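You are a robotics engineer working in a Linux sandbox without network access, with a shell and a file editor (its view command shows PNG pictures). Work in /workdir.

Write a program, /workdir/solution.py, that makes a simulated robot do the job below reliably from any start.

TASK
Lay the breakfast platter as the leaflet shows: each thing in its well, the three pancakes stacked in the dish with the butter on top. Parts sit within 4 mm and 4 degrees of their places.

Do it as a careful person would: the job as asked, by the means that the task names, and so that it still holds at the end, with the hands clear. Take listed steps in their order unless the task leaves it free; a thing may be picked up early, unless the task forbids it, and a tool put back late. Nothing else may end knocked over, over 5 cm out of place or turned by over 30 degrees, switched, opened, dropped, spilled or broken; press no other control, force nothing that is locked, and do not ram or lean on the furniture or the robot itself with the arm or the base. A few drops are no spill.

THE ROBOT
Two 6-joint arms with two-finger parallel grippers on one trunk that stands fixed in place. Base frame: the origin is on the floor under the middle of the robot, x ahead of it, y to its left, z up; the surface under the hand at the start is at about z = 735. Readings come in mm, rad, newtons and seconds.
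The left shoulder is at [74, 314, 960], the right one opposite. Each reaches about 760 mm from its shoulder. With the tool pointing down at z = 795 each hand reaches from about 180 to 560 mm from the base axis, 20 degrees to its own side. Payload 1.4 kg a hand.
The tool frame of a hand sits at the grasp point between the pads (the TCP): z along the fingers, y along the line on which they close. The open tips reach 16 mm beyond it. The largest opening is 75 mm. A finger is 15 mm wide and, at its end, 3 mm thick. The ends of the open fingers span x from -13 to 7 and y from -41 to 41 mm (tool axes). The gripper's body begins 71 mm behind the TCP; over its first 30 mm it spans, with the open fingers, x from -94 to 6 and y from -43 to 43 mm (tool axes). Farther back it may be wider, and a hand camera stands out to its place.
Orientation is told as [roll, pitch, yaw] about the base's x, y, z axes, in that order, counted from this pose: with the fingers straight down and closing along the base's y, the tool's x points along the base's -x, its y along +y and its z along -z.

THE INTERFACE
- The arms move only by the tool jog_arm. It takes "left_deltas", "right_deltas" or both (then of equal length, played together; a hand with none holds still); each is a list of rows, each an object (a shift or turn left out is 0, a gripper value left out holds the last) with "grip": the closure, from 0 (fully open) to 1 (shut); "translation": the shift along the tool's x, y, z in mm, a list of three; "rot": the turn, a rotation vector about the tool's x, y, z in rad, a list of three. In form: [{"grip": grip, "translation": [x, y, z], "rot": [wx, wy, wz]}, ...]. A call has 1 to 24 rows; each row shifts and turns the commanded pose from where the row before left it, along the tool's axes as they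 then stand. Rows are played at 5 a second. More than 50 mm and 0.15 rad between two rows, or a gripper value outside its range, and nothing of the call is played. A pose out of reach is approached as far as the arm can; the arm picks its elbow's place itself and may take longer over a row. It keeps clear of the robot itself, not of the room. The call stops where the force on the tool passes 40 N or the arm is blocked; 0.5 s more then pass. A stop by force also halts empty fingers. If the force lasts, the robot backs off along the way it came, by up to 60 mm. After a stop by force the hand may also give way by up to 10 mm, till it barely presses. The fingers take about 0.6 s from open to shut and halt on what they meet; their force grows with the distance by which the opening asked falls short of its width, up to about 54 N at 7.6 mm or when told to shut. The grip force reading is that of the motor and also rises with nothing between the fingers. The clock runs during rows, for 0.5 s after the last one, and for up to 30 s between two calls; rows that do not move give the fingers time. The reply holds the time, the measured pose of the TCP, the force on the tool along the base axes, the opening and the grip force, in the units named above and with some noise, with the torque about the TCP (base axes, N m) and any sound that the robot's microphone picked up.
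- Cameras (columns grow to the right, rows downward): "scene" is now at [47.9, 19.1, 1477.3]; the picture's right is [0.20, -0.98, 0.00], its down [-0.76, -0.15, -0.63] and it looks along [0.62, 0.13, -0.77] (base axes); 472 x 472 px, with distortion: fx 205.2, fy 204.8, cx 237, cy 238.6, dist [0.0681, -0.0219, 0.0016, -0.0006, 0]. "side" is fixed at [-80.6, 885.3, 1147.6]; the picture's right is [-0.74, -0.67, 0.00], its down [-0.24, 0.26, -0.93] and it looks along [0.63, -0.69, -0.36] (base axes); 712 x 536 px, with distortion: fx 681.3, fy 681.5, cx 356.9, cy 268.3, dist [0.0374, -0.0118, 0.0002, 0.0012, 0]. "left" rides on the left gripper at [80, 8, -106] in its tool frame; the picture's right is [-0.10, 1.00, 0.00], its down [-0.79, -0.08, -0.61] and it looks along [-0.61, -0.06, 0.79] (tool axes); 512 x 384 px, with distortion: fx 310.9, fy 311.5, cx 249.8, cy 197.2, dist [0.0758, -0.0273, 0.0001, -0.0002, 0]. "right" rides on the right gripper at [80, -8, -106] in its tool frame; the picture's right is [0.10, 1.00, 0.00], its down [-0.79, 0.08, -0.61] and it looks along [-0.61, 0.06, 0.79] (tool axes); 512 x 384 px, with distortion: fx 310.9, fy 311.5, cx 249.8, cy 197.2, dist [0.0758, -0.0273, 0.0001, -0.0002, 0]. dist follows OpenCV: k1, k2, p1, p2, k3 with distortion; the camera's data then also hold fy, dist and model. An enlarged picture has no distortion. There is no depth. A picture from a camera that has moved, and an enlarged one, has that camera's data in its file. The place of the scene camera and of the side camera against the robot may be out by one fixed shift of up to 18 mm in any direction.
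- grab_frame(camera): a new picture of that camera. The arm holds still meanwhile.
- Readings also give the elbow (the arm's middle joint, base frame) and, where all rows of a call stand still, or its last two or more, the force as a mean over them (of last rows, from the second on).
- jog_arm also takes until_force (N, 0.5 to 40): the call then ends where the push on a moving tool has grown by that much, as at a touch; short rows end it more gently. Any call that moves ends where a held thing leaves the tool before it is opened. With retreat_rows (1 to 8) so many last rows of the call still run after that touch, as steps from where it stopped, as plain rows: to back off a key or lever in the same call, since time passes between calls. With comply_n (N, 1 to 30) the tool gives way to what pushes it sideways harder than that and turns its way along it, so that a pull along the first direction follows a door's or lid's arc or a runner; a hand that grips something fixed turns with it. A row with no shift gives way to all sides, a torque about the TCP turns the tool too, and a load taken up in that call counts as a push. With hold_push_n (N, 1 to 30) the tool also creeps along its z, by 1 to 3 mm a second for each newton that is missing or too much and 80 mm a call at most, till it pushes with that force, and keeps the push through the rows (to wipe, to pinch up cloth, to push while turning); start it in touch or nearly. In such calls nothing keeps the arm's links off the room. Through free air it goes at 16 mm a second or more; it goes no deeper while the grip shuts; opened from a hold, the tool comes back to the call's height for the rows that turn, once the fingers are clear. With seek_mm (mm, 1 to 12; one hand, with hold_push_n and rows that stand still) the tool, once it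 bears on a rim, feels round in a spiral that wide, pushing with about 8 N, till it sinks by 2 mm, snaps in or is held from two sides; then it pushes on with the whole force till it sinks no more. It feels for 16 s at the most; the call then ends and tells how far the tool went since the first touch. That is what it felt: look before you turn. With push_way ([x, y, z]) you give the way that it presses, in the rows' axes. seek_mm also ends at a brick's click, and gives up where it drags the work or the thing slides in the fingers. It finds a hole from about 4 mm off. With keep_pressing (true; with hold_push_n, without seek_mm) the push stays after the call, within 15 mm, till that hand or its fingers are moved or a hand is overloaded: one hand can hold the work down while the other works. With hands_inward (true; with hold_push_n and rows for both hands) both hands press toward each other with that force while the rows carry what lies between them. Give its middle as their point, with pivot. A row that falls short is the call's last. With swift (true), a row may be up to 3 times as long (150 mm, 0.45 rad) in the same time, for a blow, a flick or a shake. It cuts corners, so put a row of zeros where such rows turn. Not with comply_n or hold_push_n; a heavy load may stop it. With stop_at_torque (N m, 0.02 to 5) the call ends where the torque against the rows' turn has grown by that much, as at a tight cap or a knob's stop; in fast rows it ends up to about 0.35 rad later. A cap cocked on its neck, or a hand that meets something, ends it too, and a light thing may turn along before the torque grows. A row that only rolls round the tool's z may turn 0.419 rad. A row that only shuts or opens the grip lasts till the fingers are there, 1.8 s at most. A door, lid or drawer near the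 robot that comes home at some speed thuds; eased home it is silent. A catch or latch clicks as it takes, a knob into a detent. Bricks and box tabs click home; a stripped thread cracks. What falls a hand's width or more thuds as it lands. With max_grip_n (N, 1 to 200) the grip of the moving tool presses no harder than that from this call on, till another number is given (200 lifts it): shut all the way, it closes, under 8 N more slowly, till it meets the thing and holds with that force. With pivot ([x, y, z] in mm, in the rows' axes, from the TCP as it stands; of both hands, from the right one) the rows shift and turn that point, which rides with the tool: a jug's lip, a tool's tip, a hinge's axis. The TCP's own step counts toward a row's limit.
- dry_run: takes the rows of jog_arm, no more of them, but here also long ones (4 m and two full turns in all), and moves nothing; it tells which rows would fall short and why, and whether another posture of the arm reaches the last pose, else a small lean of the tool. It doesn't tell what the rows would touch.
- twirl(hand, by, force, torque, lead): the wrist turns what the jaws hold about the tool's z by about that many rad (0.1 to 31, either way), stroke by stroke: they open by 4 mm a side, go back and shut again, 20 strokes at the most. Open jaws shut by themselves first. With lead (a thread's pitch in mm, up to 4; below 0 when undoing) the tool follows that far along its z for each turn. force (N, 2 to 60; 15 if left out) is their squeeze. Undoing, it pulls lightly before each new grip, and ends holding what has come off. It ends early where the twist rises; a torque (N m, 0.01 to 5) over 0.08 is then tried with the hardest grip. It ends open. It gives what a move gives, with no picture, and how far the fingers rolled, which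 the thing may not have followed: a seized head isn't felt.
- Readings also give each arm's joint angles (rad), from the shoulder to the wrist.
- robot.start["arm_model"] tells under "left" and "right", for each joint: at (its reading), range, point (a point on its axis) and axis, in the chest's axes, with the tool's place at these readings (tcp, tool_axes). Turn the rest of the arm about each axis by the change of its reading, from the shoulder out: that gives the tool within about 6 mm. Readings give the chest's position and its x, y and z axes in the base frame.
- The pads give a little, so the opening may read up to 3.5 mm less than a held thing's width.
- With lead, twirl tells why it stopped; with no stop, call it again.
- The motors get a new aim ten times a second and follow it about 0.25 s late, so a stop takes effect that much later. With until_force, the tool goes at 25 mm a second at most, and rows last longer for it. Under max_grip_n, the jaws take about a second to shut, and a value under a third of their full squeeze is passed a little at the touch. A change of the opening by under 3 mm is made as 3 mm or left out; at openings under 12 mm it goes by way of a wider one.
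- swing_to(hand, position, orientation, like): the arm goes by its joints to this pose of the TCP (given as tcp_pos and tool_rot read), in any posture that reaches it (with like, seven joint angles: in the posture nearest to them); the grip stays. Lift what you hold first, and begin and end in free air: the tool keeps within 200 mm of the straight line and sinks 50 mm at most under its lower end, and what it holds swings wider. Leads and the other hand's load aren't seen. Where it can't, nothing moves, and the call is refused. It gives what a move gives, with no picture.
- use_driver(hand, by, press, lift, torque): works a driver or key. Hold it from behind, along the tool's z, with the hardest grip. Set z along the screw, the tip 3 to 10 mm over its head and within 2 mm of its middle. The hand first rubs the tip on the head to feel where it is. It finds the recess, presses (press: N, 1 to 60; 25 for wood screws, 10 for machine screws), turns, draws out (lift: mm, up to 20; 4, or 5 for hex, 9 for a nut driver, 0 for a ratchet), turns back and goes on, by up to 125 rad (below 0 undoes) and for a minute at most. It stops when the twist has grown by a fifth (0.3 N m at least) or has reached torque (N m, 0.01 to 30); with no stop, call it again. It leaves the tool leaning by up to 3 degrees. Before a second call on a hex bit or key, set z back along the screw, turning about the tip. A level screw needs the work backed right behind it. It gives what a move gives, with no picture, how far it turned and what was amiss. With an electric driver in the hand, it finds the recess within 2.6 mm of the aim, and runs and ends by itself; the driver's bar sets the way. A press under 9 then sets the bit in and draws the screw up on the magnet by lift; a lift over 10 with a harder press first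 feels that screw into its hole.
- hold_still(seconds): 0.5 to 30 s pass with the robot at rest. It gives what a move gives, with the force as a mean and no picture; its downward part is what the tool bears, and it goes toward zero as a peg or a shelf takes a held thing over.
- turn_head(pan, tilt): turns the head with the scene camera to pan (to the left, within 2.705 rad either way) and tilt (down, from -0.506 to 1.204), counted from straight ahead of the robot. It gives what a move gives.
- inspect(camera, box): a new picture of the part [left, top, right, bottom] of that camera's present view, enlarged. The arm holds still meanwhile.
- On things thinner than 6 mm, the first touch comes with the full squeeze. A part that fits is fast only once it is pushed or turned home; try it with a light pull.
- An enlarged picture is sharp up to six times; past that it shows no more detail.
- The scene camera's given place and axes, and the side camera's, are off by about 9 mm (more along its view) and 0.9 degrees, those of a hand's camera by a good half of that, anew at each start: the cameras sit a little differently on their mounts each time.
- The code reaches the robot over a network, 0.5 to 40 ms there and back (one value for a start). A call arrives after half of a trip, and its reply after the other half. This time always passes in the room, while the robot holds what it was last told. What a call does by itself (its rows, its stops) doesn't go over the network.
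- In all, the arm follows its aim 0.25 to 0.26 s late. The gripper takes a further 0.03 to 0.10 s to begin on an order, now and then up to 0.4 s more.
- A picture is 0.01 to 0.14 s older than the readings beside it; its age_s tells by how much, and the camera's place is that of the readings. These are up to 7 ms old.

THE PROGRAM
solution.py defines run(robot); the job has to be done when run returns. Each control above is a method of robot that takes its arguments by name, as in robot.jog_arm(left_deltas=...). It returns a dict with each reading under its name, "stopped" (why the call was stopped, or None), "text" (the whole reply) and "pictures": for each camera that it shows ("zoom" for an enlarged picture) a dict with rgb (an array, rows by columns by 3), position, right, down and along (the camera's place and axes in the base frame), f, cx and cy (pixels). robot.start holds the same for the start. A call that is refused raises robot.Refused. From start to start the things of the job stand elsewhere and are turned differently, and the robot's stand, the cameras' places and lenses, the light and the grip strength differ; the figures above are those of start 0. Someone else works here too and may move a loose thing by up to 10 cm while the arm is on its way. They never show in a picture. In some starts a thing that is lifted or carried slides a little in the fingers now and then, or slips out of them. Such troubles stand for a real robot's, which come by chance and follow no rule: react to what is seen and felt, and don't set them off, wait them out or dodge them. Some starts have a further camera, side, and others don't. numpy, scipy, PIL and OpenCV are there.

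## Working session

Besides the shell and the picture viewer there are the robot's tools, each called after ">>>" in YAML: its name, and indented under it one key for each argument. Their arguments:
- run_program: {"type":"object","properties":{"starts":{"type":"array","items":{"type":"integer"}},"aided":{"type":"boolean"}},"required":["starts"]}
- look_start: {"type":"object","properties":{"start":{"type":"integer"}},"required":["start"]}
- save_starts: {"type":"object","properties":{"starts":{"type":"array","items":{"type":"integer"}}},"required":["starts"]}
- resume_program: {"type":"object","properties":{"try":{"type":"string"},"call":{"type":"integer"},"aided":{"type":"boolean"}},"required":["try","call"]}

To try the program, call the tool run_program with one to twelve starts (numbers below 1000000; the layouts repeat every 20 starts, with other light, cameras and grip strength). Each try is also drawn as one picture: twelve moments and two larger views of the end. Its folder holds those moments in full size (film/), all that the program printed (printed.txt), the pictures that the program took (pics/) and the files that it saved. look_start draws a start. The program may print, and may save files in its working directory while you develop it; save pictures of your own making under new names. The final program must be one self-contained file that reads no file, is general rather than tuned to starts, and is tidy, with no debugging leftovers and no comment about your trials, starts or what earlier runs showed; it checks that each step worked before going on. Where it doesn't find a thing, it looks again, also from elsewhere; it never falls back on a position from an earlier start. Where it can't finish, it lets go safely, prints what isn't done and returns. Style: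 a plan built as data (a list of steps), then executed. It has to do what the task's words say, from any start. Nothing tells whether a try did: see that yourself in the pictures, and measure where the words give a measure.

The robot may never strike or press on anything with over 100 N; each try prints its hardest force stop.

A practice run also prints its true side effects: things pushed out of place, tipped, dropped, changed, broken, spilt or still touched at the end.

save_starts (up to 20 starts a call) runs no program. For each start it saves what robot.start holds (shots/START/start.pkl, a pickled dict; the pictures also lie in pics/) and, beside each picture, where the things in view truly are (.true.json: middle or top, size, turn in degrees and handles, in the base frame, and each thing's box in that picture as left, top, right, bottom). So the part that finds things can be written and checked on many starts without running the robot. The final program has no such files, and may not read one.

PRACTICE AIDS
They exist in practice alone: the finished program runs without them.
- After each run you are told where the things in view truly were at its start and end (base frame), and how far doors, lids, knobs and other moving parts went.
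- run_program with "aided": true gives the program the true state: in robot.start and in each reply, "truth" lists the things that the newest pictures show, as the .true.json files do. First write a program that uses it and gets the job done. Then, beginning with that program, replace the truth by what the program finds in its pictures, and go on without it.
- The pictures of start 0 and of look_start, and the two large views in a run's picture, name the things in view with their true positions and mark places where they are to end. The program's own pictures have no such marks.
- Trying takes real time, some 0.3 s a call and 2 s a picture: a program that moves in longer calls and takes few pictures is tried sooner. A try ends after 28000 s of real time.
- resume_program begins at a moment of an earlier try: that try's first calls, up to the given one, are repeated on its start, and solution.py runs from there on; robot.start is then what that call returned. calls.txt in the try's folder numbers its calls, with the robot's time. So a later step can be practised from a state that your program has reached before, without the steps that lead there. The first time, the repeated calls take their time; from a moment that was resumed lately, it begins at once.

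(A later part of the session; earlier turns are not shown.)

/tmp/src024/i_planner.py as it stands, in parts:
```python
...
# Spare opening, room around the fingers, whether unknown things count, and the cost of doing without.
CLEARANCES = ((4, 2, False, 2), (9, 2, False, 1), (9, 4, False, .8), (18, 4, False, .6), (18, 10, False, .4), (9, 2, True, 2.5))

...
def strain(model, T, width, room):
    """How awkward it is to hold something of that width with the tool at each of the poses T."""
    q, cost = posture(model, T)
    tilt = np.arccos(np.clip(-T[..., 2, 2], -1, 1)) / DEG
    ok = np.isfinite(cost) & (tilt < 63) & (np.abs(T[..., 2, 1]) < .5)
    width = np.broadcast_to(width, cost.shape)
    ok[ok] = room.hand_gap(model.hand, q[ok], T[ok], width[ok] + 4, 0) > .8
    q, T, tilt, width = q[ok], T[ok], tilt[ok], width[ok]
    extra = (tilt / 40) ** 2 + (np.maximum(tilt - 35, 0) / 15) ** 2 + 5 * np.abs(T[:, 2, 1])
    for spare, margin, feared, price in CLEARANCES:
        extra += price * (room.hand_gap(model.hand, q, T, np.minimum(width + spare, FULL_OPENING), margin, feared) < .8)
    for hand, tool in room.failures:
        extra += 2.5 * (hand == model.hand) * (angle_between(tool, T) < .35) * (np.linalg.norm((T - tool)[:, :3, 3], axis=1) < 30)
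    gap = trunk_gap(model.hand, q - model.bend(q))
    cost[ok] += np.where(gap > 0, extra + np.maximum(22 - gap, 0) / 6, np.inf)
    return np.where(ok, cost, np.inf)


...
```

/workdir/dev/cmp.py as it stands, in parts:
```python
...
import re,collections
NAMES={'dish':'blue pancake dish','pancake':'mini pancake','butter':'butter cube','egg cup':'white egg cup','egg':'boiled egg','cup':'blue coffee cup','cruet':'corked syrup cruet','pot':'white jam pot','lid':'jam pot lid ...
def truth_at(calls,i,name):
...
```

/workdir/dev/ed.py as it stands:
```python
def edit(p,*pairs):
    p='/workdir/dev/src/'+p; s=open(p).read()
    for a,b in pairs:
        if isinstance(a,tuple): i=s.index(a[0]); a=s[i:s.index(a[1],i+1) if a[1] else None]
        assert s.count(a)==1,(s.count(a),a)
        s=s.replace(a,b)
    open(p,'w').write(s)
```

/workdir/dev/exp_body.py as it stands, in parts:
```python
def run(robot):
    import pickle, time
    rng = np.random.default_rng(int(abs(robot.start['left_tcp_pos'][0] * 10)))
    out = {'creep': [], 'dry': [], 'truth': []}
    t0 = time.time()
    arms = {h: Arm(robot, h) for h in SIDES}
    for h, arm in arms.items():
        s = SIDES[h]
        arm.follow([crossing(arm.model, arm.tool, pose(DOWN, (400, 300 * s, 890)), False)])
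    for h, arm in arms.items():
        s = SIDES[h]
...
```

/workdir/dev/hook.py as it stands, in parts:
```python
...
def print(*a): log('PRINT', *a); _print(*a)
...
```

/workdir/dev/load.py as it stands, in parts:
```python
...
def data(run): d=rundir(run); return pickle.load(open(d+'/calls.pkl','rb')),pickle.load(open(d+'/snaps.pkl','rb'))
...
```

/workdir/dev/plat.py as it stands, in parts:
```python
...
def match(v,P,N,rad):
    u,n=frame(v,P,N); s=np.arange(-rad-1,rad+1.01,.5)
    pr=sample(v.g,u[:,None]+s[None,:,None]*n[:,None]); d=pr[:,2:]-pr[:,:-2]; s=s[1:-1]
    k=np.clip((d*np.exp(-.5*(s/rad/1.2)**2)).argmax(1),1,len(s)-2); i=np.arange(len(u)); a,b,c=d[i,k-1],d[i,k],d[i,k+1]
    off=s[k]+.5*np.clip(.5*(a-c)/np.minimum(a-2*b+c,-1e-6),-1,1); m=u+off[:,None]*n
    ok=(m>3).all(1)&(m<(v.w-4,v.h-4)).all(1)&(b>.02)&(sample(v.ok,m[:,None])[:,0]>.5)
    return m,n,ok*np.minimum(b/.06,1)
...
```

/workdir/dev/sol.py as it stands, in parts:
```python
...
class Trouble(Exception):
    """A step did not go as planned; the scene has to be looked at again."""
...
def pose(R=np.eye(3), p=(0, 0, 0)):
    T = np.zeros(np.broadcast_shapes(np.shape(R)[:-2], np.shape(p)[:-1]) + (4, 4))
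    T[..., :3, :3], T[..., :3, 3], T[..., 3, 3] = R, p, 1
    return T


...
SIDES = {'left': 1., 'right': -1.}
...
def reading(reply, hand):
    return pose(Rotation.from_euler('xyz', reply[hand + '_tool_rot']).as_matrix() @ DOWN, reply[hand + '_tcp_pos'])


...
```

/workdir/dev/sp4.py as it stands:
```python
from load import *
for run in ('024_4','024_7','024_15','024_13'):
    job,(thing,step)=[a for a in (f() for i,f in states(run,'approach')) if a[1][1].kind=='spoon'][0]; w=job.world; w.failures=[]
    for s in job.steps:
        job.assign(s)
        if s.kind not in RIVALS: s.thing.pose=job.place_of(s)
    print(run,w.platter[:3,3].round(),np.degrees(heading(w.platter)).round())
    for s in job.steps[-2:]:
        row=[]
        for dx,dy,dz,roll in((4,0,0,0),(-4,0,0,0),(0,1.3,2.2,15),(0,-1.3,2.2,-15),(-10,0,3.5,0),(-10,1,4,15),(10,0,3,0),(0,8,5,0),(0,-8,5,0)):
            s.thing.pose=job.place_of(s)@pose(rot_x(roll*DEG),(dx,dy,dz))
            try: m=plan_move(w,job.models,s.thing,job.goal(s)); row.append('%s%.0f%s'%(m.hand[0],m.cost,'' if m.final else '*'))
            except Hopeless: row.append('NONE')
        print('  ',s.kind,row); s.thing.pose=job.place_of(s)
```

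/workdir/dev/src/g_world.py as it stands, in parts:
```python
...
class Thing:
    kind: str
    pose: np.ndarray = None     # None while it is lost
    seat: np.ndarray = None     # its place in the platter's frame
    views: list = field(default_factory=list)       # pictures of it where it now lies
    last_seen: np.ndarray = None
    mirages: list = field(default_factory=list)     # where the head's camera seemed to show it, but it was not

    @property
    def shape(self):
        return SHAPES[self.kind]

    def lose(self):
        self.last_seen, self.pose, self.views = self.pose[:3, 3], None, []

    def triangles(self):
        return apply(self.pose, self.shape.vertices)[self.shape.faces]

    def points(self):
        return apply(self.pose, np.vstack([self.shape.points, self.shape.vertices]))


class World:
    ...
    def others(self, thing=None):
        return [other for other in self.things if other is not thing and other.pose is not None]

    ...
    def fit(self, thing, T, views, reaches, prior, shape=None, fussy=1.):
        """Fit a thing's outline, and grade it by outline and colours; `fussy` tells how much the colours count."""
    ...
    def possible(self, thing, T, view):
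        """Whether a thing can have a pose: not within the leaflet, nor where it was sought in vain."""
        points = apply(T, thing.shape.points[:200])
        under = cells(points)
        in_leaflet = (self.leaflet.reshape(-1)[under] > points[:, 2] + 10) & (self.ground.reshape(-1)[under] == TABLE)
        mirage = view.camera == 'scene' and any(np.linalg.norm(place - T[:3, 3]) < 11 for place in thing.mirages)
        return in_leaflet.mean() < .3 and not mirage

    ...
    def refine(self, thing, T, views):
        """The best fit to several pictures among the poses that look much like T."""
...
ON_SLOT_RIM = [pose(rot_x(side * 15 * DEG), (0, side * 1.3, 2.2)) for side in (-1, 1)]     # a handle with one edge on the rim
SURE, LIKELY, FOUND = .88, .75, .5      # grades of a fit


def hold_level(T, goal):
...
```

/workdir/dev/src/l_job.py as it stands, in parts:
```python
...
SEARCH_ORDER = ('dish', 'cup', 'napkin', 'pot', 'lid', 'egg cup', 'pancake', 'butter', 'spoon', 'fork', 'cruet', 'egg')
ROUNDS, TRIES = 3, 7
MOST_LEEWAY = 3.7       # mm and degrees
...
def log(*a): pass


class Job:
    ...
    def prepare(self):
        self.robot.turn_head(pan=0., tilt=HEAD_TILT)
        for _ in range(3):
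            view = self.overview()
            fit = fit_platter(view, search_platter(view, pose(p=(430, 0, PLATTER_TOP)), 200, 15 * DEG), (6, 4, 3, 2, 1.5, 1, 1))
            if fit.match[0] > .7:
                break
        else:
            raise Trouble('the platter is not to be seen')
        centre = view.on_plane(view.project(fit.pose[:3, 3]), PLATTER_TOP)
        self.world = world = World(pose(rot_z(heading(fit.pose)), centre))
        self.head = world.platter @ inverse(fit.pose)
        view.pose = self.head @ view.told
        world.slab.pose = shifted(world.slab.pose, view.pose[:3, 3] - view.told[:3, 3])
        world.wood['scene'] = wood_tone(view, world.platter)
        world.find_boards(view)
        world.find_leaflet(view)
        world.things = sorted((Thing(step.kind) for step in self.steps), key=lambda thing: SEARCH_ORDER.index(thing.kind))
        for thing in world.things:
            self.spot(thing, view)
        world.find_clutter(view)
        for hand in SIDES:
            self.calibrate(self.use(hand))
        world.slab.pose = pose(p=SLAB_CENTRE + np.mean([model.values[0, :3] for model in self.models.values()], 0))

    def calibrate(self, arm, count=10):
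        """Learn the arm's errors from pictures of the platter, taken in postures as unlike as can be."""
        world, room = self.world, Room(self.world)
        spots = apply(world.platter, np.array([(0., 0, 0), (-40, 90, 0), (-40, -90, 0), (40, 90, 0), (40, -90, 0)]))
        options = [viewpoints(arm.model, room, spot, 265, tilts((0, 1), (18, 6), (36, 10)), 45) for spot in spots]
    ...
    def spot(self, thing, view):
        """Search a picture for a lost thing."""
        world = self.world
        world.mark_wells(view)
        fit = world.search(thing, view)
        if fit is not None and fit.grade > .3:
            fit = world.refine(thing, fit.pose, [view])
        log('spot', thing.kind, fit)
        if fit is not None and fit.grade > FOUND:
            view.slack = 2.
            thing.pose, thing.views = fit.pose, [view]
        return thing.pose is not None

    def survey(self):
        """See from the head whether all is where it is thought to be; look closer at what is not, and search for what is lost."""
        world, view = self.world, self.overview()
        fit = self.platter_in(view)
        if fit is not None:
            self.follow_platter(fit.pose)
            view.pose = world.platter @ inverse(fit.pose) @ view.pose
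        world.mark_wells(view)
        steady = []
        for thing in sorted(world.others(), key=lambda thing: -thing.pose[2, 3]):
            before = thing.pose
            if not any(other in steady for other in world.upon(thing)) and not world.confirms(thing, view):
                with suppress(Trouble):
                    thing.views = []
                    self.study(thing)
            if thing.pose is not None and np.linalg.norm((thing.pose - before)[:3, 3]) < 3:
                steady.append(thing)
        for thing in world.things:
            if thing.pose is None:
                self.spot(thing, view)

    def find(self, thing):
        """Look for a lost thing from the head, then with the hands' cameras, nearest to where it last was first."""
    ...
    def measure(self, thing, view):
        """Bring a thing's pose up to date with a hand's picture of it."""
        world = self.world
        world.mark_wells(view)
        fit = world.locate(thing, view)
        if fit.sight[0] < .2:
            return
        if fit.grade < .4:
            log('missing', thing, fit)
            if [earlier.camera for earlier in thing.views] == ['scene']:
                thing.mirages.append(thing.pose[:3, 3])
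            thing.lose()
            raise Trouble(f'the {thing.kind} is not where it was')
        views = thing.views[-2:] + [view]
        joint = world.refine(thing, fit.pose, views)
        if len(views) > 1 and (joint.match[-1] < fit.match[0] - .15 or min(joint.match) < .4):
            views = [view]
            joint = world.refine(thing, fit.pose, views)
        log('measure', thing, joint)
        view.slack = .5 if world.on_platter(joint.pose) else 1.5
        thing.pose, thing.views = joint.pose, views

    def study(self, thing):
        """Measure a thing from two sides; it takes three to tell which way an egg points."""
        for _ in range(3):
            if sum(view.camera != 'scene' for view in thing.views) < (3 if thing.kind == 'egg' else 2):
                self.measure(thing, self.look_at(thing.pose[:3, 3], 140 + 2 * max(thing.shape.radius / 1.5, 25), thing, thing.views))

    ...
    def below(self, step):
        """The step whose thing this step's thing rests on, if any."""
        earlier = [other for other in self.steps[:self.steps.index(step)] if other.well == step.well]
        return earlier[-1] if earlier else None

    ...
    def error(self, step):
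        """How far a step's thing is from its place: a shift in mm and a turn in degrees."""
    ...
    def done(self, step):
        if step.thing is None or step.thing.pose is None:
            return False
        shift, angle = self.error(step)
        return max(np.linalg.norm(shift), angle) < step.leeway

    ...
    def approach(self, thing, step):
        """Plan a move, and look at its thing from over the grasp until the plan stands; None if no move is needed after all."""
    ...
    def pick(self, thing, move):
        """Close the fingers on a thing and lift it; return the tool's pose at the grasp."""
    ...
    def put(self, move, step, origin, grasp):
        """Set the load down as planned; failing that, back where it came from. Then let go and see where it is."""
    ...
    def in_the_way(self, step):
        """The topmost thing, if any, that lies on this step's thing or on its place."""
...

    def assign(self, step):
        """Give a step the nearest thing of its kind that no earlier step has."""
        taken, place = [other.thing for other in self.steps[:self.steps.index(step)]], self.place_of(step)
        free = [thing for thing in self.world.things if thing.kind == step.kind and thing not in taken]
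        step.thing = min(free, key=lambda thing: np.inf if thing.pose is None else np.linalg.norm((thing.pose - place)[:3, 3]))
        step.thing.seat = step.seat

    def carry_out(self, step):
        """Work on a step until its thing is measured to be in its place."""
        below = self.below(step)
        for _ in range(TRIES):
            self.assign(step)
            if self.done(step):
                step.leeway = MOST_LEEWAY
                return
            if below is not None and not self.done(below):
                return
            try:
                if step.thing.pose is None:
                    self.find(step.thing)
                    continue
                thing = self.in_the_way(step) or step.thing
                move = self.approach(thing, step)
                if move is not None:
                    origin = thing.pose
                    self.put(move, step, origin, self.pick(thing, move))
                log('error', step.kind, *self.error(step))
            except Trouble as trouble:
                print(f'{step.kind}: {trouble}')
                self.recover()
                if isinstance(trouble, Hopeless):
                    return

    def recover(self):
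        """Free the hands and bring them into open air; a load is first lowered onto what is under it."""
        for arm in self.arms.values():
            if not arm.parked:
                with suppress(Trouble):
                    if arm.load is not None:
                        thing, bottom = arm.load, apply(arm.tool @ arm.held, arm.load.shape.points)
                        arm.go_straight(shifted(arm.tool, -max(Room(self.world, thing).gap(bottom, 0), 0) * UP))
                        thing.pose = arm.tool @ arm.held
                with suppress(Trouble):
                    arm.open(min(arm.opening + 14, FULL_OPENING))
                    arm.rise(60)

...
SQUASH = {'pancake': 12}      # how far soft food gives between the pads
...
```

```bash
cd /workdir/dev; python - <<'EOF'
from ed import edit
edit('i_planner.py',
("CLEARANCES = ((4, 2, False, 2), (9, 2, False, 1), (9, 4, False, .8), (18, 4, False, .6), (18, 10, False, .4), (9, 2, True, 2.5))",
 "CLEARANCES = ((4, 0, False, 7), (4, 2, False, 2), (9, 2, False, 1), (9, 4, False, .8), (18, 4, False, .6),\n              (18, 10, False, .4), (9, 2, True, 2.5))\nGRAZE = 2.5         # how far the fingertips may be aimed into a surface if there is no other way"),
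("width[ok] + 4, 0) > .8\n","width[ok] + 4, 0) > -GRAZE\n"))
edit('g_world.py',
("# where the head's camera seemed to show it, but it was not","# where the head's camera has seemed to show it since it was last held"),
("nor where it was sought in vain.","nor where the head's camera was mistaken before."),
("SURE, LIKELY, FOUND = .88, .75, .5      # grades of a fit\n","SURE, LIKELY, FOUND = .88, .75, .5      # grades of a fit\nLEAST_GRADE = {'egg': .68}              # from near by; the wood's grain can pass for a faint egg\n"))
edit('l_job.py',
("ROUNDS, TRIES = 3, 7","ROUNDS, TRIES = 3, 10"),
("for model in self.models.values()], 0))\n","""for model in self.models.values()], 0))
        for thing in world.things:
            if thing.pose is None:
                with suppress(Trouble):
                    self.find(thing)
"""),
("""        if fit is not None and fit.grade > FOUND:
            view.slack = 2.
            thing.pose, thing.views = fit.pose, [view]
        return thing.pose is not None
""","""        far = view.camera == 'scene'
        if fit is not None and fit.grade > (FOUND if far else LEAST_GRADE.get(thing.kind, FOUND)):
            view.slack = 2.
            thing.pose, thing.views = fit.pose, [view]
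            thing.mirages += [fit.pose[:3, 3]] * far
"""),
(("        if fit.grade < .4:\n            log('missing'","        view.slack = .5 if"),
'''        views = thing.views[-2:] + [view]
        joint = world.refine(thing, fit.pose, views)
        if len(views) > 1 and (joint.match[-1] < fit.match[0] - .15 or min(joint.match) < .4):
            views = [view]
            joint = world.refine(thing, fit.pose, views)
        log('measure', thing, joint)
        if fit.grade < .4 or max(fit.grade, joint.grade) < LEAST_GRADE.get(thing.kind, FOUND):
            log('missing', thing, fit)
            thing.lose()
            raise Trouble(f'the {thing.kind} is not where it was')
'''),
("        thing.views = []\n        if not -SQUASH","        thing.views, thing.mirages = [], []\n        if not -SQUASH"),
("    def assign(self, step):",'''    def neighbour(self, thing):
        """The nearest thing, if any, that may keep the hand from a thing and is not in its place yet."""
        placed = [step.thing for step in self.steps if self.done(step)]
        distances = {other: np.linalg.norm((other.pose - thing.pose)[:2, 3]) - other.shape.radius
                     for other in self.world.others(thing) if other not in placed}
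        return min((other for other in distances if distances[other] < 100), key=distances.get, default=None)

    def assign(self, step):'''),
(("        below = self.below(step)\n        for _ in range(TRIES):","    def recover(self):"),
'''        below, dead_ends, crowded = self.below(step), 0, False
        for _ in range(TRIES):
            self.assign(step)
            if self.done(step):
                step.leeway = MOST_LEEWAY
                return
            if dead_ends > 3 or (below is not None and not self.done(below)):
                return
            thing = step.thing
            try:
                if thing.pose is None:
                    self.find(thing)
                    continue
                thing, crowded = self.in_the_way(step) or (crowded and self.neighbour(thing)) or thing, False
                move = self.approach(thing, step)
                if move is not None:
                    origin = thing.pose
                    self.put(move, step, origin, self.pick(thing, move))
                log('error', step.kind, *self.error(step))
            except Trouble as trouble:
                print(f'{step.kind}: {trouble}')
                self.recover()
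                if isinstance(trouble, Hopeless):
                    dead_ends, crowded = dead_ends + 1, dead_ends > 0
                    step.leeway = MOST_LEEWAY
                    self.look_again(thing)

    def look_again(self, thing):
        """Measure a thing and what is around it afresh."""
        thing.views = []
        with suppress(Trouble):
            if thing.pose is not None:
                self.study(thing)
                self.survey()

'''))
EOF
bash build.sh; python sp4.py; cat > mv1.py <<'EOF'
from load import *
for d in sorted(glob.glob('/workdir/runs/024*')):
    run=d.split('/')[-1].replace('start',''); calls=data(run)[0][1]; last={}
    for i,(n,k,r) in enumerate(calls):
        ts=r.get('truth') or []
        for t in ts:
            if t['name']=='mini pancake': continue
            c=np.array(t['centre']); 
            if t['name'] in last:
                j,p=last[t['name']]
                if np.linalg.norm(c-p)>8:
                    near=min(np.linalg.norm(np.array(x[2][h+'_tcp_pos'])-q) for x in calls[j:i+1] if 'left_tcp_pos' in x[2] for h in SIDES for q in (p,))
                    if near>95: print(run,j,i,t['name'],p,c,round(near))
            last[t['name']]=(i,c)
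EOF
python mv1.py
```

```text
024_4 [372.  56. 750.] -1.0
   spoon ['l14', 'l14', 'r23*', 'l20*', 'l8', 'l11', 'l8', 'l8', 'l7']
   fork ['l3', 'l3', 'l5', 'l5', 'l2', 'l5', 'l2', 'l2', 'l2']
024_7 [358.  62. 750.] 1.0
   spoon ['r21*', 'l24', 'l27', 'r24*', 'l11', 'l14', 'l10', 'l11', 'l10']
   fork ['l3', 'l3', 'l6', 'l6', 'l2', 'l5', 'l2', 'l2', 'l2']
024_15 [344. -35. 750.] -2.0
   spoon ['r19*', 'r24', 'r27', 'r27', 'r11', 'r14', 'l10', 'l11', 'r10']
   fork ['l3', 'l3', 'l6', 'l5', 'l2', 'l5', 'l3', 'l2', 'l3']
024_13 [512.  87. 750.] 0.0
   spoon ['l7', 'l6', 'l9', 'l9', 'l5', 'l8', 'l7', 'l5', 'l7']
   fork ['l2', 'l2', 'l4', 'l4', 'l1', 'l4', 'l1', 'l1', 'l1']
024_0 1 2 green prep board [ 449. -202.  739.] [445. 453. 746.] 336
024_0 8 11 green prep board [445. 453. 746.] [ 449. -202.  739.] 365
024_0 13 14 green prep board [ 449. -202.  739.] [445. 453. 746.] 477
024_0 18 19 green prep board [445. 453. 746.] [ 449. -202.  739.] 445
024_0 23 24 green prep board [ 449. -202.  739.] [445. 453. 746.] 477
024_0 25 26 green prep board [445. 453. 746.] [ 449. -202.  739.] 400
024_0 30 33 green prep board [ 449. -202.  739.] [445. 453. 746.] 340
024_0 33 34 green prep board [445. 453. 746.] [ 449. -202.  739.] 340
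024_0 47 48 green prep board [ 449. -202.  739.] [445. 453. 746.] 287
024_0 49 50 green prep board [445. 453. 746.] [ 449. -202.  739.] 340
024_0 54 55 green prep board [ 449. -202.  739.] [445. 453. 746.] 402
024_0 58 59 green prep board [445. 453. 746.] [ 449. -202.  739.] 340
024_0 63 65 green prep board [ 449. -202.  739.] [445. 453. 746.] 268
024_0 73 74 green prep board [445. 453. 746.] [ 449. -202.  739.] 114
024_0 92 93 green prep board [ 449. -202.  739.] [445. 453. 746.] 476
024_0 94 95 green prep board [445. 453. 746.] [ 449. -202.  739.] 342
024_0 119 121 green prep board [ 449. -202.  739.] [445. 453. 746.] 272
024_0 122 123 green prep board [445. 453. 746.] [ 449. -202.  739.] 252
024_0 134 151 green prep board [ 449. -202.  739.] [445. 453. 746.] 236
024_0 151 152 green prep board [445. 453. 746.] [ 449. -202.  739.] 338
024_0 174 175 green prep board [ 449. -202.  739.] [445. 453. 746.] 475
024_0 175 176 green prep board [445. 453. 746.] [ 449. -202.  739.] 338
024_0 189 209 green prep board [ 449. -202.  739.] [445. 453. 746.] 227
024_0 222 223 green prep board [445. 453. 746.] [ 449. -202.  739.] 219
024_0 239 240 green prep board [ 449. -202.  739.] [445. 453. 746.] 475
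024_0 241 242 green prep board [445. 453. 746.] [ 449. -202.  739.] 336
024_0 275 276 green prep board [ 449. -202.  739.] [445. 453. 746.] 478
024_0 277 278 green prep board [445. 453. 746.] [ 449. -202.  739.] 336
024_0 280 281 green prep board [ 449. -202.  739.] [445. 453. 746.] 478
024_0 282 283 green prep board [445. 453. 746.] [ 449. -202.  739.] 339
024_0 304 305 green prep board [ 449. -202.  739.] [445. 453. 746.] 275
024_0 305 306 green prep board [445. 453. 746.] [ 449. -202.  739.] 339
024_0 317 335 green prep board [ 449. -202.  739.] [445. 453. 746.] 231
024_0 336 337 green prep board [445. 453. 746.] [ 449. -202.  739.] 335
024_0 410 412 green prep board [ 449. -202.  739.] [445. 453. 746.] 414
024_0 412 413 green prep board [445. 453. 746.] [ 449. -202.  739.] 337
024_0 430 431 green prep board [ 449. -202.  739.] [445. 453. 746.] 127
024_0 446 447 green prep board [445. 453. 746.] [ 449. -202.  739.] 336
024_0 514 515 green prep board [ 449. -202.  739.] [445. 453. 746.] 483
024_0 515 516 green prep board [445. 453. 746.] [ 449. -202.  739.] 337
024_0 585 586 green prep board [ 449. -202.  739.] [445. 453. 746.] 108
024_13 14 15 green prep board [495. 403. 746.] [ 491. -255.  739.] 314
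024_13 22 23 green prep board [ 491. -255.  739.] [495. 403. 746.] 464
024_13 25 26 green prep board [495. 403. 746.] [ 491. -255.  739.] 447
024_13 28 29 green prep board [ 491. -255.  739.] [495. 403. 746.] 355
024_13 37 38 green prep board [495. 403. 746.] [ 491. -255.  739.] 389
024_13 49 50 green prep board [ 491. -255.  739.] [495. 403. 746.] 291
024_13 51 52 green prep board [495. 403. 746.] [ 491. -255.  739.] 389
024_13 54 55 green prep board [ 491. -255.  739.] [495. 403. 746.] 271
024_13 57 58 green prep board [495. 403. 746.] [ 491. -255.  739.] 389
024_13 65 66 green prep board [ 491. -255.  739.] [495. 403. 746.] 472
024_13 121 122 green prep board [495. 403. 746.] [ 491. -255.  739.] 345
024_13 123 124 green prep board [ 491. -255.  739.] [495. 403. 746.] 471
024_13 173 174 green prep board [495. 403. 746.] [ 491. -255.  739.] 342
024_13 176 177 green prep board [ 491. -255.  739.] [495. 403. 746.] 471
024_13 187 199 green prep board [495. 403. 746.] [ 491. -255.  739.] 174
024_13 201 202 green prep board [ 491. -255.  739.] [495. 403. 746.] 471
024_13 228 229 green prep board [ 491. -255.  739.] [495. 403. 746.] 471
024_13 230 231 green prep board [495. 403. 746.] [ 491. -255.  739.] 387
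024_13 244 265 green prep board [ 491. -255.  739.] [495. 403. 746.] 147
024_13 271 281 green prep board [495. 403. 746.] [ 491. -255.  739.] 361
024_13 281 282 green prep board [ 491. -255.  739.] [495. 403. 746.] 358
024_13 370 371 green prep board [495. 403. 746.] [ 491. -255.  739.] 121
024_13 383 384 green prep board [ 491. -255.  739.] [495. 403. 746.] 473
024_13 385 386 green prep board [495. 403. 746.] [ 491. -255.  739.] 384
024_13 414 415 green prep board [ 491. -255.  739.] [495. 403. 746.] 474
024_13 416 417 green prep board [495. 403. 746.] [ 491. -255.  739.] 182
024_13 420 421 green prep board [ 491. -255.  739.] [495. 403. 746.] 473
024_13 422 423 green prep board [495. 403. 746.] [ 491. -255.  739.] 386
024_13 450 452 green prep board [ 491. -255.  739.] [495. 403. 746.] 270
024_13 453 454 green prep board [495. 403. 746.] [ 491. -255.  739.] 186
024_13 455 456 green prep board [ 491. -255.  739.] [495. 403. 746.] 472
024_13 457 458 green prep board [495. 403. 746.] [ 491. -255.  739.] 387
024_13 471 472 green prep board [ 491. -255.  739.] [495. 403. 746.] 120
024_13 473 474 green prep board [495. 403. 746.] [ 491. -255.  739.] 346
024_13 474 475 green prep board [ 491. -255.  739.] [495. 403. 746.] 364
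024_13 476 477 green prep board [495. 403. 746.] [ 491. -255.  739.] 344
024_13 482 483 green prep board [ 491. -255.  739.] [495. 403. 746.] 202
024_13 485 486 green prep board [495. 403. 746.] [ 491. -255.  739.] 414
024_13 498 511 green prep board [ 491. -255.  739.] [495. 403. 746.] 326
024_13 511 512 green prep board [495. 403. 746.] [ 491. -255.  739.] 385
024_13 536 537 green prep board [ 491. -255.  739.] [495. 403. 746.] 468
024_13 537 538 green prep board [495. 403. 746.] [ 491. -255.  739.] 384
024_13 551 552 green prep board [ 491. -255.  739.] [495. 403. 746.] 141
024_13 606 607 green prep board [495. 403. 746.] [ 491. -255.  739.] 382
024_13 680 682 green prep board [ 491. -255.  739.] [495. 403. 746.] 397
024_13 682 683 green prep board [495. 403. 746.] [ 491. -255.  739.] 384
024_13 706 707 green prep board [ 491. -255.  739.] [495. 403. 746.] 473
024_13 708 709 green prep board [495. 403. 746.] [ 491. -255.  739.] 383
024_13 727 728 green prep board [ 491. -255.  739.] [495. 403. 746.] 470
024_13 728 729 green prep board [495. 403. 746.] [ 491. -255.  739.] 384
024_13 740 741 green prep board [ 491. -255.  739.] [495. 403. 746.] 190
024_15 8 9 green prep board [ 341. -360.  739.] [344. 299. 746.] 326
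024_15 9 12 green prep board [344. 299. 746.] [ 341. -360.  739.] 213
024_15 12 15 green prep board [ 341. -360.  739.] [344. 299. 746.] 326
024_15 24 27 green prep board [344. 299. 746.] [ 341. -360.  739.] 341
024_15 29 30 green prep board [ 341. -360.  739.] [344. 299. 746.] 326
024_15 36 37 green prep board [344. 299. 746.] [ 341. -360.  739.] 395
024_15 47 55 green prep board [ 341. -360.  739.] [344. 299. 746.] 321
024_15 56 57 green prep board [344. 299. 746.] [ 341. -360.  739.] 365
024_15 70 71 green prep board [ 341. -360.  739.] [344. 299. 746.] 329
024_15 81 82 green prep board [344. 299. 746.] [ 341. -360.  739.] 187
024_15 94 95 green prep board [ 341. -360.  739.] [344. 299. 746.] 330
024_15 121 122 green prep board [344. 299. 746.] [ 341. -360.  739.] 224
024_15 131 132 green prep board [ 341. -360.  739.] [344. 299. 746.] 331
024_15 164 165 green prep board [ 341. -360.  739.] [344. 299. 746.] 331
024_15 297 314 green prep board [ 341. -360.  739.] [344. 299. 746.] 111
024_15 317 318 green prep board [344. 299. 746.] [ 341. -360.  739.] 367
024_15 320 321 green prep board [ 341. -360.  739.] [344. 299. 746.] 329
024_15 337 339 green prep board [344. 299. 746.] [ 341. -360.  739.] 161
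024_15 495 496 green prep board [ 341. -360.  739.] [344. 299. 746.] 112
024_15 511 512 green prep board [344. 299. 746.] [ 341. -360.  739.] 372
024_15 614 615 green prep board [ 341. -360.  739.] [344. 299. 746.] 101
024_15 626 630 green prep board [344. 299. 746.] [ 341. -360.  739.] 295
024_15 637 638 green prep board [ 341. -360.  739.] [344. 299. 746.] 550
024_15 648 663 green prep board [344. 299. 746.] [ 341. -360.  739.] 192
024_15 664 665 green prep board [ 341. -360.  739.] [344. 299. 746.] 332
024_15 676 677 green prep board [344. 299. 746.] [ 341. -360.  739.] 183
024_2 0 1 green prep board [395. 403. 746.] [ 389. -255.  739.] 285
024_2 1 2 green prep board [ 389. -255.  739.] [395. 403. 746.] 325
024_2 21 22 green prep board [395. 403. 746.] [ 389. -255.  739.] 365
024_2 28 29 green prep board [ 389. -255.  739.] [395. 403. 746.] 412
024_2 37 38 green prep board [395. 403. 746.] [ 389. -255.  739.] 320
024_2 49 50 green prep board [ 389. -255.  739.] [395. 403. 746.] 358
024_2 54 55 green prep board [395. 403. 746.] [ 389. -255.  739.] 320
024_2 57 58 green prep board [ 389. -255.  739.] [395. 403. 746.] 389
024_2 59 60 green prep board [395. 403. 746.] [ 389. -255.  739.] 320
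024_2 64 65 green prep board [ 389. -255.  739.] [395. 403. 746.] 412
024_2 120 121 green prep board [ 389. -255.  739.] [395. 403. 746.] 413
024_2 133 144 green prep board [395. 403. 746.] [ 389. -255.  739.] 99
024_2 145 146 green prep board [ 389. -255.  739.] [395. 403. 746.] 413
024_2 182 194 green prep board [395. 403. 746.] [ 389. -255.  739.] 197
024_2 196 197 green prep board [ 389. -255.  739.] [395. 403. 746.] 413
024_2 207 208 green prep board [395. 403. 746.] [ 389. -255.  739.] 99
024_2 226 227 green prep board [ 389. -255.  739.] [395. 403. 746.] 413
024_2 228 229 green prep board [395. 403. 746.] [ 389. -255.  739.] 322
024_2 241 261 green prep board [ 389. -255.  739.] [395. 403. 746.] 96
024_2 322 342 green prep board [395. 403. 746.] [ 389. -255.  739.] 203
024_2 356 357 green prep board [ 389. -255.  739.] [395. 403. 746.] 416
024_2 358 359 green prep board [395. 403. 746.] [ 389. -255.  739.] 323
024_2 403 419 green prep board [ 389. -255.  739.] [395. 403. 746.] 146
024_2 423 424 green prep board [395. 403. 746.] [ 389. -255.  739.] 320
024_2 501 503 green prep board [ 389. -255.  739.] [395. 403. 746.] 286
024_2 504 505 green prep board [395. 403. 746.] [ 389. -255.  739.] 239
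024_2 519 520 green prep board [ 389. -255.  739.] [395. 403. 746.] 141
024_2 559 560 green prep board [395. 403. 746.] [ 389. -255.  739.] 315
024_2 580 581 green prep board [ 389. -255.  739.] [395. 403. 746.] 415
024_2 582 583 green prep board [395. 403. 746.] [ 389. -255.  739.] 243
024_2 584 585 green prep board [ 389. -255.  739.] [395. 403. 746.] 415
024_2 586 587 green prep board [395. 403. 746.] [ 389. -255.  739.] 319
024_2 605 606 green prep board [ 389. -255.  739.] [395. 403. 746.] 413
024_2 606 607 green prep board [395. 403. 746.] [ 389. -255.  739.] 318
024_2 621 622 green prep board [ 389. -255.  739.] [395. 403. 746.] 182
024_4 1 2 green prep board [ 338. -259.  739.] [345. 403. 746.] 263
024_4 24 25 green prep board [345. 403. 746.] [ 338. -259.  739.] 387
024_4 26 28 green prep board [ 338. -259.  739.] [345. 403. 746.] 392
024_4 35 36 green prep board [345. 403. 746.] [ 338. -259.  739.] 290
024_4 46 47 green prep board [ 338. -259.  739.] [345. 403. 746.] 291
024_4 53 54 green prep board [345. 403. 746.] [ 338. -259.  739.] 293
024_4 56 57 green prep board [ 338. -259.  739.] [345. 403. 746.] 395
024_4 62 63 green prep board [345. 403. 746.] [ 338. -259.  739.] 293
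024_4 65 68 green prep board [ 338. -259.  739.] [345. 403. 746.] 365
024_4 90 91 green prep board [345. 403. 746.] [ 338. -259.  739.] 294
024_4 94 95 green prep board [ 338. -259.  739.] [345. 403. 746.] 229
024_4 111 112 green prep board [345. 403. 746.] [ 338. -259.  739.] 332
024_4 112 113 green prep board [ 338. -259.  739.] [345. 403. 746.] 335
024_4 121 122 green prep board [345. 403. 746.] [ 338. -259.  739.] 319
024_4 124 125 green prep board [ 338. -259.  739.] [345. 403. 746.] 393
024_4 169 170 green prep board [345. 403. 746.] [ 338. -259.  739.] 299
024_4 170 171 green prep board [ 338. -259.  739.] [345. 403. 746.] 207
024_4 209 210 green prep board [345. 403. 746.] [ 338. -259.  739.] 120
024_4 224 225 green prep board [ 338. -259.  739.] [345. 403. 746.] 395
024_4 226 245 green prep board [345. 403. 746.] [ 338. -259.  739.] 291
024_4 260 261 green prep board [ 338. -259.  739.] [345. 403. 746.] 394
024_4 262 263 green prep board [345. 403. 746.] [ 338. -259.  739.] 293
024_4 275 291 green prep board [ 338. -259.  739.] [345. 403. 746.] 260
024_4 291 292 green prep board [345. 403. 746.] [ 338. -259.  739.] 296
024_4 305 392 green prep board [ 338. -259.  739.] [345. 403. 746.] 253
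024_4 441 443 green prep board [345. 403. 746.] [ 338. -259.  739.] 203
024_4 464 465 green prep board [ 338. -259.  739.] [345. 403. 746.] 393
024_4 466 467 green prep board [345. 403. 746.] [ 338. -259.  739.] 290
024_4 491 492 green prep board [345. 403. 746.] [ 338. -259.  739.] 294
024_4 520 522 green prep board [ 338. -259.  739.] [345. 403. 746.] 301
024_4 522 523 green prep board [345. 403. 746.] [ 338. -259.  739.] 294
024_4 533 534 green prep board [ 338. -259.  739.] [345. 403. 746.] 100
024_4 549 550 green prep board [345. 403. 746.] [ 338. -259.  739.] 294
024_4 604 606 green prep board [ 338. -259.  739.] [345. 403. 746.] 260
024_4 606 607 green prep board [345. 403. 746.] [ 338. -259.  739.] 295
024_4 637 638 green prep board [ 338. -259.  739.] [345. 403. 746.] 295
024_4 638 639 green prep board [345. 403. 746.] [ 338. -259.  739.] 293
024_4 668 669 green prep board [ 338. -259.  739.] [345. 403. 746.] 241
024_5 1 2 green prep board [ 488. -300.  739.] [495. 353. 746.] 279
024_5 19 20 green prep board [495. 353. 746.] [ 488. -300.  739.] 473
024_5 21 22 green prep board [ 488. -300.  739.] [495. 353. 746.] 436
024_5 33 34 green prep board [495. 353. 746.] [ 488. -300.  739.] 281
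024_5 36 37 green prep board [ 488. -300.  739.] [495. 353. 746.] 436
024_5 37 38 green prep board [495. 353. 746.] [ 488. -300.  739.] 413
024_5 51 52 green prep board [ 488. -300.  739.] [495. 353. 746.] 378
024_5 54 55 green prep board [495. 353. 746.] [ 488. -300.  739.] 414
024_5 65 66 green prep board [ 488. -300.  739.] [495. 353. 746.] 434
024_5 95 96 green prep board [495. 353. 746.] [ 488. -300.  739.] 413
024_5 99 100 green prep board [ 488. -300.  739.] [495. 353. 746.] 350
024_5 129 130 green prep board [495. 353. 746.] [ 488. -300.  739.] 327
024_5 130 131 green prep board [ 488. -300.  739.] [495. 353. 746.] 330
024_5 133 134 green prep board [495. 353. 746.] [ 488. -300.  739.] 326
024_5 142 143 green prep board [ 488. -300.  739.] [495. 353. 746.] 364
024_5 156 157 green prep board [495. 353. 746.] [ 488. -300.  739.] 147
024_5 168 169 green prep board [ 488. -300.  739.] [495. 353. 746.] 368
024_5 196 197 green prep board [495. 353. 746.] [ 488. -300.  739.] 338
024_5 204 205 green prep board [ 488. -300.  739.] [495. 353. 746.] 376
024_5 226 227 green prep board [495. 353. 746.] [ 488. -300.  739.] 343
024_5 231 235 green prep board [ 488. -300.  739.] [495. 353. 746.] 341
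024_5 250 251 green prep board [495. 353. 746.] [ 488. -300.  739.] 332
024_5 260 261 green prep board [ 488. -300.  739.] [495. 353. 746.] 433
024_5 264 265 green prep board [495. 353. 746.] [ 488. -300.  739.] 361
024_5 284 302 green prep board [ 488. -300.  739.] [495. 353. 746.] 229
024_5 314 315 green prep board [495. 353. 746.] [ 488. -300.  739.] 418
024_5 315 316 green prep board [ 488. -300.  739.] [495. 353. 746.] 248
024_5 345 346 green prep board [495. 353. 746.] [ 488. -300.  739.] 415
024_5 365 366 green prep board [495. 353. 746.] [ 488. -300.  739.] 354
024_5 366 367 green prep board [ 488. -300.  739.] [495. 353. 746.] 342
024_5 370 371 green prep board [495. 353. 746.] [ 488. -300.  739.] 357
024_5 376 377 green prep board [ 488. -300.  739.] [495. 353. 746.] 197
024_5 377 378 green prep board [495. 353. 746.] [ 488. -300.  739.] 357
024_5 379 380 green prep board [ 488. -300.  739.] [495. 353. 746.] 356
024_5 426 427 green prep board [495. 353. 746.] [ 488. -300.  739.] 196
024_5 468 469 green prep board [ 488. -300.  739.] [495. 353. 746.] 336
024_5 470 471 green prep board [495. 353. 746.] [ 488. -300.  739.] 178
024_5 472 473 green prep board [ 488. -300.  739.] [495. 353. 746.] 354
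024_5 493 494 green prep board [495. 353. 746.] [ 488. -300.  739.] 417
024_5 540 541 green prep board [ 488. -300.  739.] [495. 353. 746.] 432
024_5 542 543 green prep board [495. 353. 746.] [ 488. -300.  739.] 351
024_5 556 557 green prep board [ 488. -300.  739.] [495. 353. 746.] 254
024_5 599 600 green prep board [495. 353. 746.] [ 488. -300.  739.] 415
024_5 710 711 green prep board [ 488. -300.  739.] [495. 353. 746.] 289
024_5 712 713 green prep board [495. 353. 746.] [ 488. -300.  739.] 217
024_5 720 721 green prep board [ 488. -300.  739.] [495. 353. 746.] 313
024_5 733 734 green prep board [495. 353. 746.] [ 488. -300.  739.] 259
024_5 754 755 green prep board [ 488. -300.  739.] [495. 353. 746.] 274
024_7 25 26 green prep board [354. 407. 746.] [ 352. -252.  739.] 391
024_7 30 31 green prep board [ 352. -252.  739.] [354. 407. 746.] 390
024_7 36 37 green prep board [354. 407. 746.] [ 352. -252.  739.] 304
024_7 47 48 green prep board [ 352. -252.  739.] [354. 407. 746.] 274
024_7 50 51 green prep board [354. 407. 746.] [ 352. -252.  739.] 305
024_7 53 54 green prep board [ 352. -252.  739.] [354. 407. 746.] 284
024_7 55 56 green prep board [354. 407. 746.] [ 352. -252.  739.] 305
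024_7 66 71 green prep board [ 352. -252.  739.] [354. 407. 746.] 248
024_7 84 85 green prep board [354. 407. 746.] [ 352. -252.  739.] 131
024_7 96 97 green prep board [ 352. -252.  739.] [354. 407. 746.] 395
024_7 122 123 green prep board [ 352. -252.  739.] [354. 407. 746.] 395
024_7 124 125 green prep board [354. 407. 746.] [ 352. -252.  739.] 306
024_7 125 126 green prep board [ 352. -252.  739.] [354. 407. 746.] 174
024_7 138 139 green prep board [354. 407. 746.] [ 352. -252.  739.] 138
024_7 145 149 green prep board [ 352. -252.  739.] [354. 407. 746.] 332
024_7 150 151 green prep board [354. 407. 746.] [ 352. -252.  739.] 306
024_7 151 152 green prep board [ 352. -252.  739.] [354. 407. 746.] 185
024_7 171 175 green prep board [ 352. -252.  739.] [354. 407. 746.] 337
024_7 186 187 green prep board [354. 407. 746.] [ 352. -252.  739.] 490
024_7 197 198 green prep board [ 352. -252.  739.] [354. 407. 746.] 396
024_7 252 264 green prep board [354. 407. 746.] [ 352. -252.  739.] 341
024_7 266 267 green prep board [ 352. -252.  739.] [354. 407. 746.] 396
024_7 277 278 green prep board [354. 407. 746.] [ 352. -252.  739.] 110
024_7 293 294 green prep board [ 352. -252.  739.] [354. 407. 746.] 396
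024_7 295 300 green prep board [354. 407. 746.] [ 352. -252.  739.] 303
024_7 364 365 green prep board [354. 407. 746.] [ 352. -252.  739.] 301
024_7 374 375 green prep board [ 352. -252.  739.] [354. 407. 746.] 285
024_7 379 380 green prep board [354. 407. 746.] [ 352. -252.  739.] 261
024_7 390 391 green prep board [ 352. -252.  739.] [354. 407. 746.] 393
024_7 391 392 green prep board [354. 407. 746.] [ 352. -252.  739.] 305
024_7 394 395 green prep board [ 352. -252.  739.] [354. 407. 746.] 389
024_7 407 408 green prep board [354. 407. 746.] [ 352. -252.  739.] 303
024_7 408 409 green prep board [ 352. -252.  739.] [354. 407. 746.] 193
024_7 410 411 green prep board [354. 407. 746.] [ 352. -252.  739.] 303
024_7 411 412 green prep board [ 352. -252.  739.] [354. 407. 746.] 208
024_7 423 424 green prep board [354. 407. 746.] [ 352. -252.  739.] 302
024_7 424 425 green prep board [ 352. -252.  739.] [354. 407. 746.] 232
024_7 437 438 green prep board [354. 407. 746.] [ 352. -252.  739.] 304
024_7 446 460 green prep board [ 352. -252.  739.] [354. 407. 746.] 137
024_7 464 465 green prep board [354. 407. 746.] [ 352. -252.  739.] 304
024_7 493 495 green prep board [ 352. -252.  739.] [354. 407. 746.] 278
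024_7 496 497 green prep board [354. 407. 746.] [ 352. -252.  739.] 248
024_7 498 499 green prep board [ 352. -252.  739.] [354. 407. 746.] 397
024_7 500 501 green prep board [354. 407. 746.] [ 352. -252.  739.] 299
024_7 590 592 green prep board [ 352. -252.  739.] [354. 407. 746.] 241
024_7 592 593 green prep board [354. 407. 746.] [ 352. -252.  739.] 301
024_7 604 605 green prep board [ 352. -252.  739.] [354. 407. 746.] 111
024_7 621 622 green prep board [354. 407. 746.] [ 352. -252.  739.] 302
024_7 661 662 green prep board [ 352. -252.  739.] [354. 407. 746.] 392
024_7 663 664 green prep board [354. 407. 746.] [ 352. -252.  739.] 254
024_7 668 670 green prep board [ 352. -252.  739.] [354. 407. 746.] 332
024_7 686 687 green prep board [354. 407. 746.] [ 352. -252.  739.] 302
024_7 687 688 green prep board [ 352. -252.  739.] [354. 407. 746.] 194
024_7 689 690 green prep board [354. 407. 746.] [ 352. -252.  739.] 302
024_7 690 691 green prep board [ 352. -252.  739.] [354. 407. 746.] 211
024_7 744 745 green prep board [354. 407. 746.] [ 352. -252.  739.] 304
024_7 745 747 green prep board [ 352. -252.  739.] [354. 407. 746.] 236
024_7 767 768 green prep board [354. 407. 746.] [ 352. -252.  739.] 305
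024_7 768 769 green prep board [ 352. -252.  739.] [354. 407. 746.] 221
024_7 797 798 green prep board [354. 407. 746.] [ 352. -252.  739.] 204
024_7 821 822 green prep board [ 352. -252.  739.] [354. 407. 746.] 325
024_7 823 824 green prep board [354. 407. 746.] [ 352. -252.  739.] 300
024_7 859 860 green prep board [ 352. -252.  739.] [354. 407. 746.] 269
024_7 865 867 green prep board [354. 407. 746.] [ 352. -252.  739.] 255
024_9 8 9 green prep board [ 397. -352.  739.] [389. 303. 746.] 359
024_9 14 15 green prep board [389. 303. 746.] [ 397. -352.  739.] 369
024_9 17 18 green prep board [ 397. -352.  739.] [389. 303. 746.] 358
024_9 29 30 green prep board [389. 303. 746.] [ 397. -352.  739.] 367
024_9 32 33 green prep board [ 397. -352.  739.] [389. 303. 746.] 358
024_9 37 38 green prep board [389. 303. 746.] [ 397. -352.  739.] 376
024_9 65 66 green prep board [ 397. -352.  739.] [389. 303. 746.] 365
024_9 89 90 green prep board [389. 303. 746.] [ 397. -352.  739.] 303
024_9 92 93 green prep board [ 397. -352.  739.] [389. 303. 746.] 365
024_9 102 103 green prep board [389. 303. 746.] [ 397. -352.  739.] 96
024_9 114 115 green prep board [ 397. -352.  739.] [389. 303. 746.] 365
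024_9 127 128 green prep board [389. 303. 746.] [ 397. -352.  739.] 148
024_9 139 140 green prep board [ 397. -352.  739.] [389. 303. 746.] 365
024_9 143 144 green prep board [389. 303. 746.] [ 397. -352.  739.] 201
024_9 170 171 green prep board [ 397. -352.  739.] [389. 303. 746.] 366
024_9 179 180 green prep board [389. 303. 746.] [ 397. -352.  739.] 96
024_9 194 195 green prep board [ 397. -352.  739.] [389. 303. 746.] 366
024_9 207 208 green prep board [389. 303. 746.] [ 397. -352.  739.] 175
024_9 225 230 green prep board [ 397. -352.  739.] [389. 303. 746.] 332
024_9 232 233 green prep board [389. 303. 746.] [ 397. -352.  739.] 212
024_9 257 258 green prep board [ 397. -352.  739.] [389. 303. 746.] 363
024_9 269 270 green prep board [389. 303. 746.] [ 397. -352.  739.] 185
024_9 290 300 green prep board [ 397. -352.  739.] [389. 303. 746.] 222
024_9 311 312 green prep board [389. 303. 746.] [ 397. -352.  739.] 378
024_9 313 314 green prep board [ 397. -352.  739.] [389. 303. 746.] 367
024_9 324 340 green prep board [389. 303. 746.] [ 397. -352.  739.] 147
024_9 368 369 green prep board [ 397. -352.  739.] [389. 303. 746.] 365
024_9 375 376 green prep board [389. 303. 746.] [ 397. -352.  739.] 377
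024_9 377 378 green prep board [ 397. -352.  739.] [389. 303. 746.] 226
024_9 379 380 green prep board [389. 303. 746.] [ 397. -352.  739.] 377
024_9 381 382 green prep board [ 397. -352.  739.] [389. 303. 746.] 363
024_9 481 482 green prep board [ 397. -352.  739.] [389. 303. 746.] 131
024_9 501 502 green prep board [389. 303. 746.] [ 397. -352.  739.] 374
024_9 512 513 green prep board [ 397. -352.  739.] [389. 303. 746.] 107
024_9 523 524 green prep board [389. 303. 746.] [ 397. -352.  739.] 374
024_9 525 526 green prep board [ 397. -352.  739.] [389. 303. 746.] 368
024_9 526 527 green prep board [389. 303. 746.] [ 397. -352.  739.] 244
024_9 569 570 green prep board [ 397. -352.  739.] [389. 303. 746.] 104
024_9 593 594 green prep board [389. 303. 746.] [ 397. -352.  739.] 375
024_9 595 596 green prep board [ 397. -352.  739.] [389. 303. 746.] 366
024_9 599 600 green prep board [389. 303. 746.] [ 397. -352.  739.] 278
```

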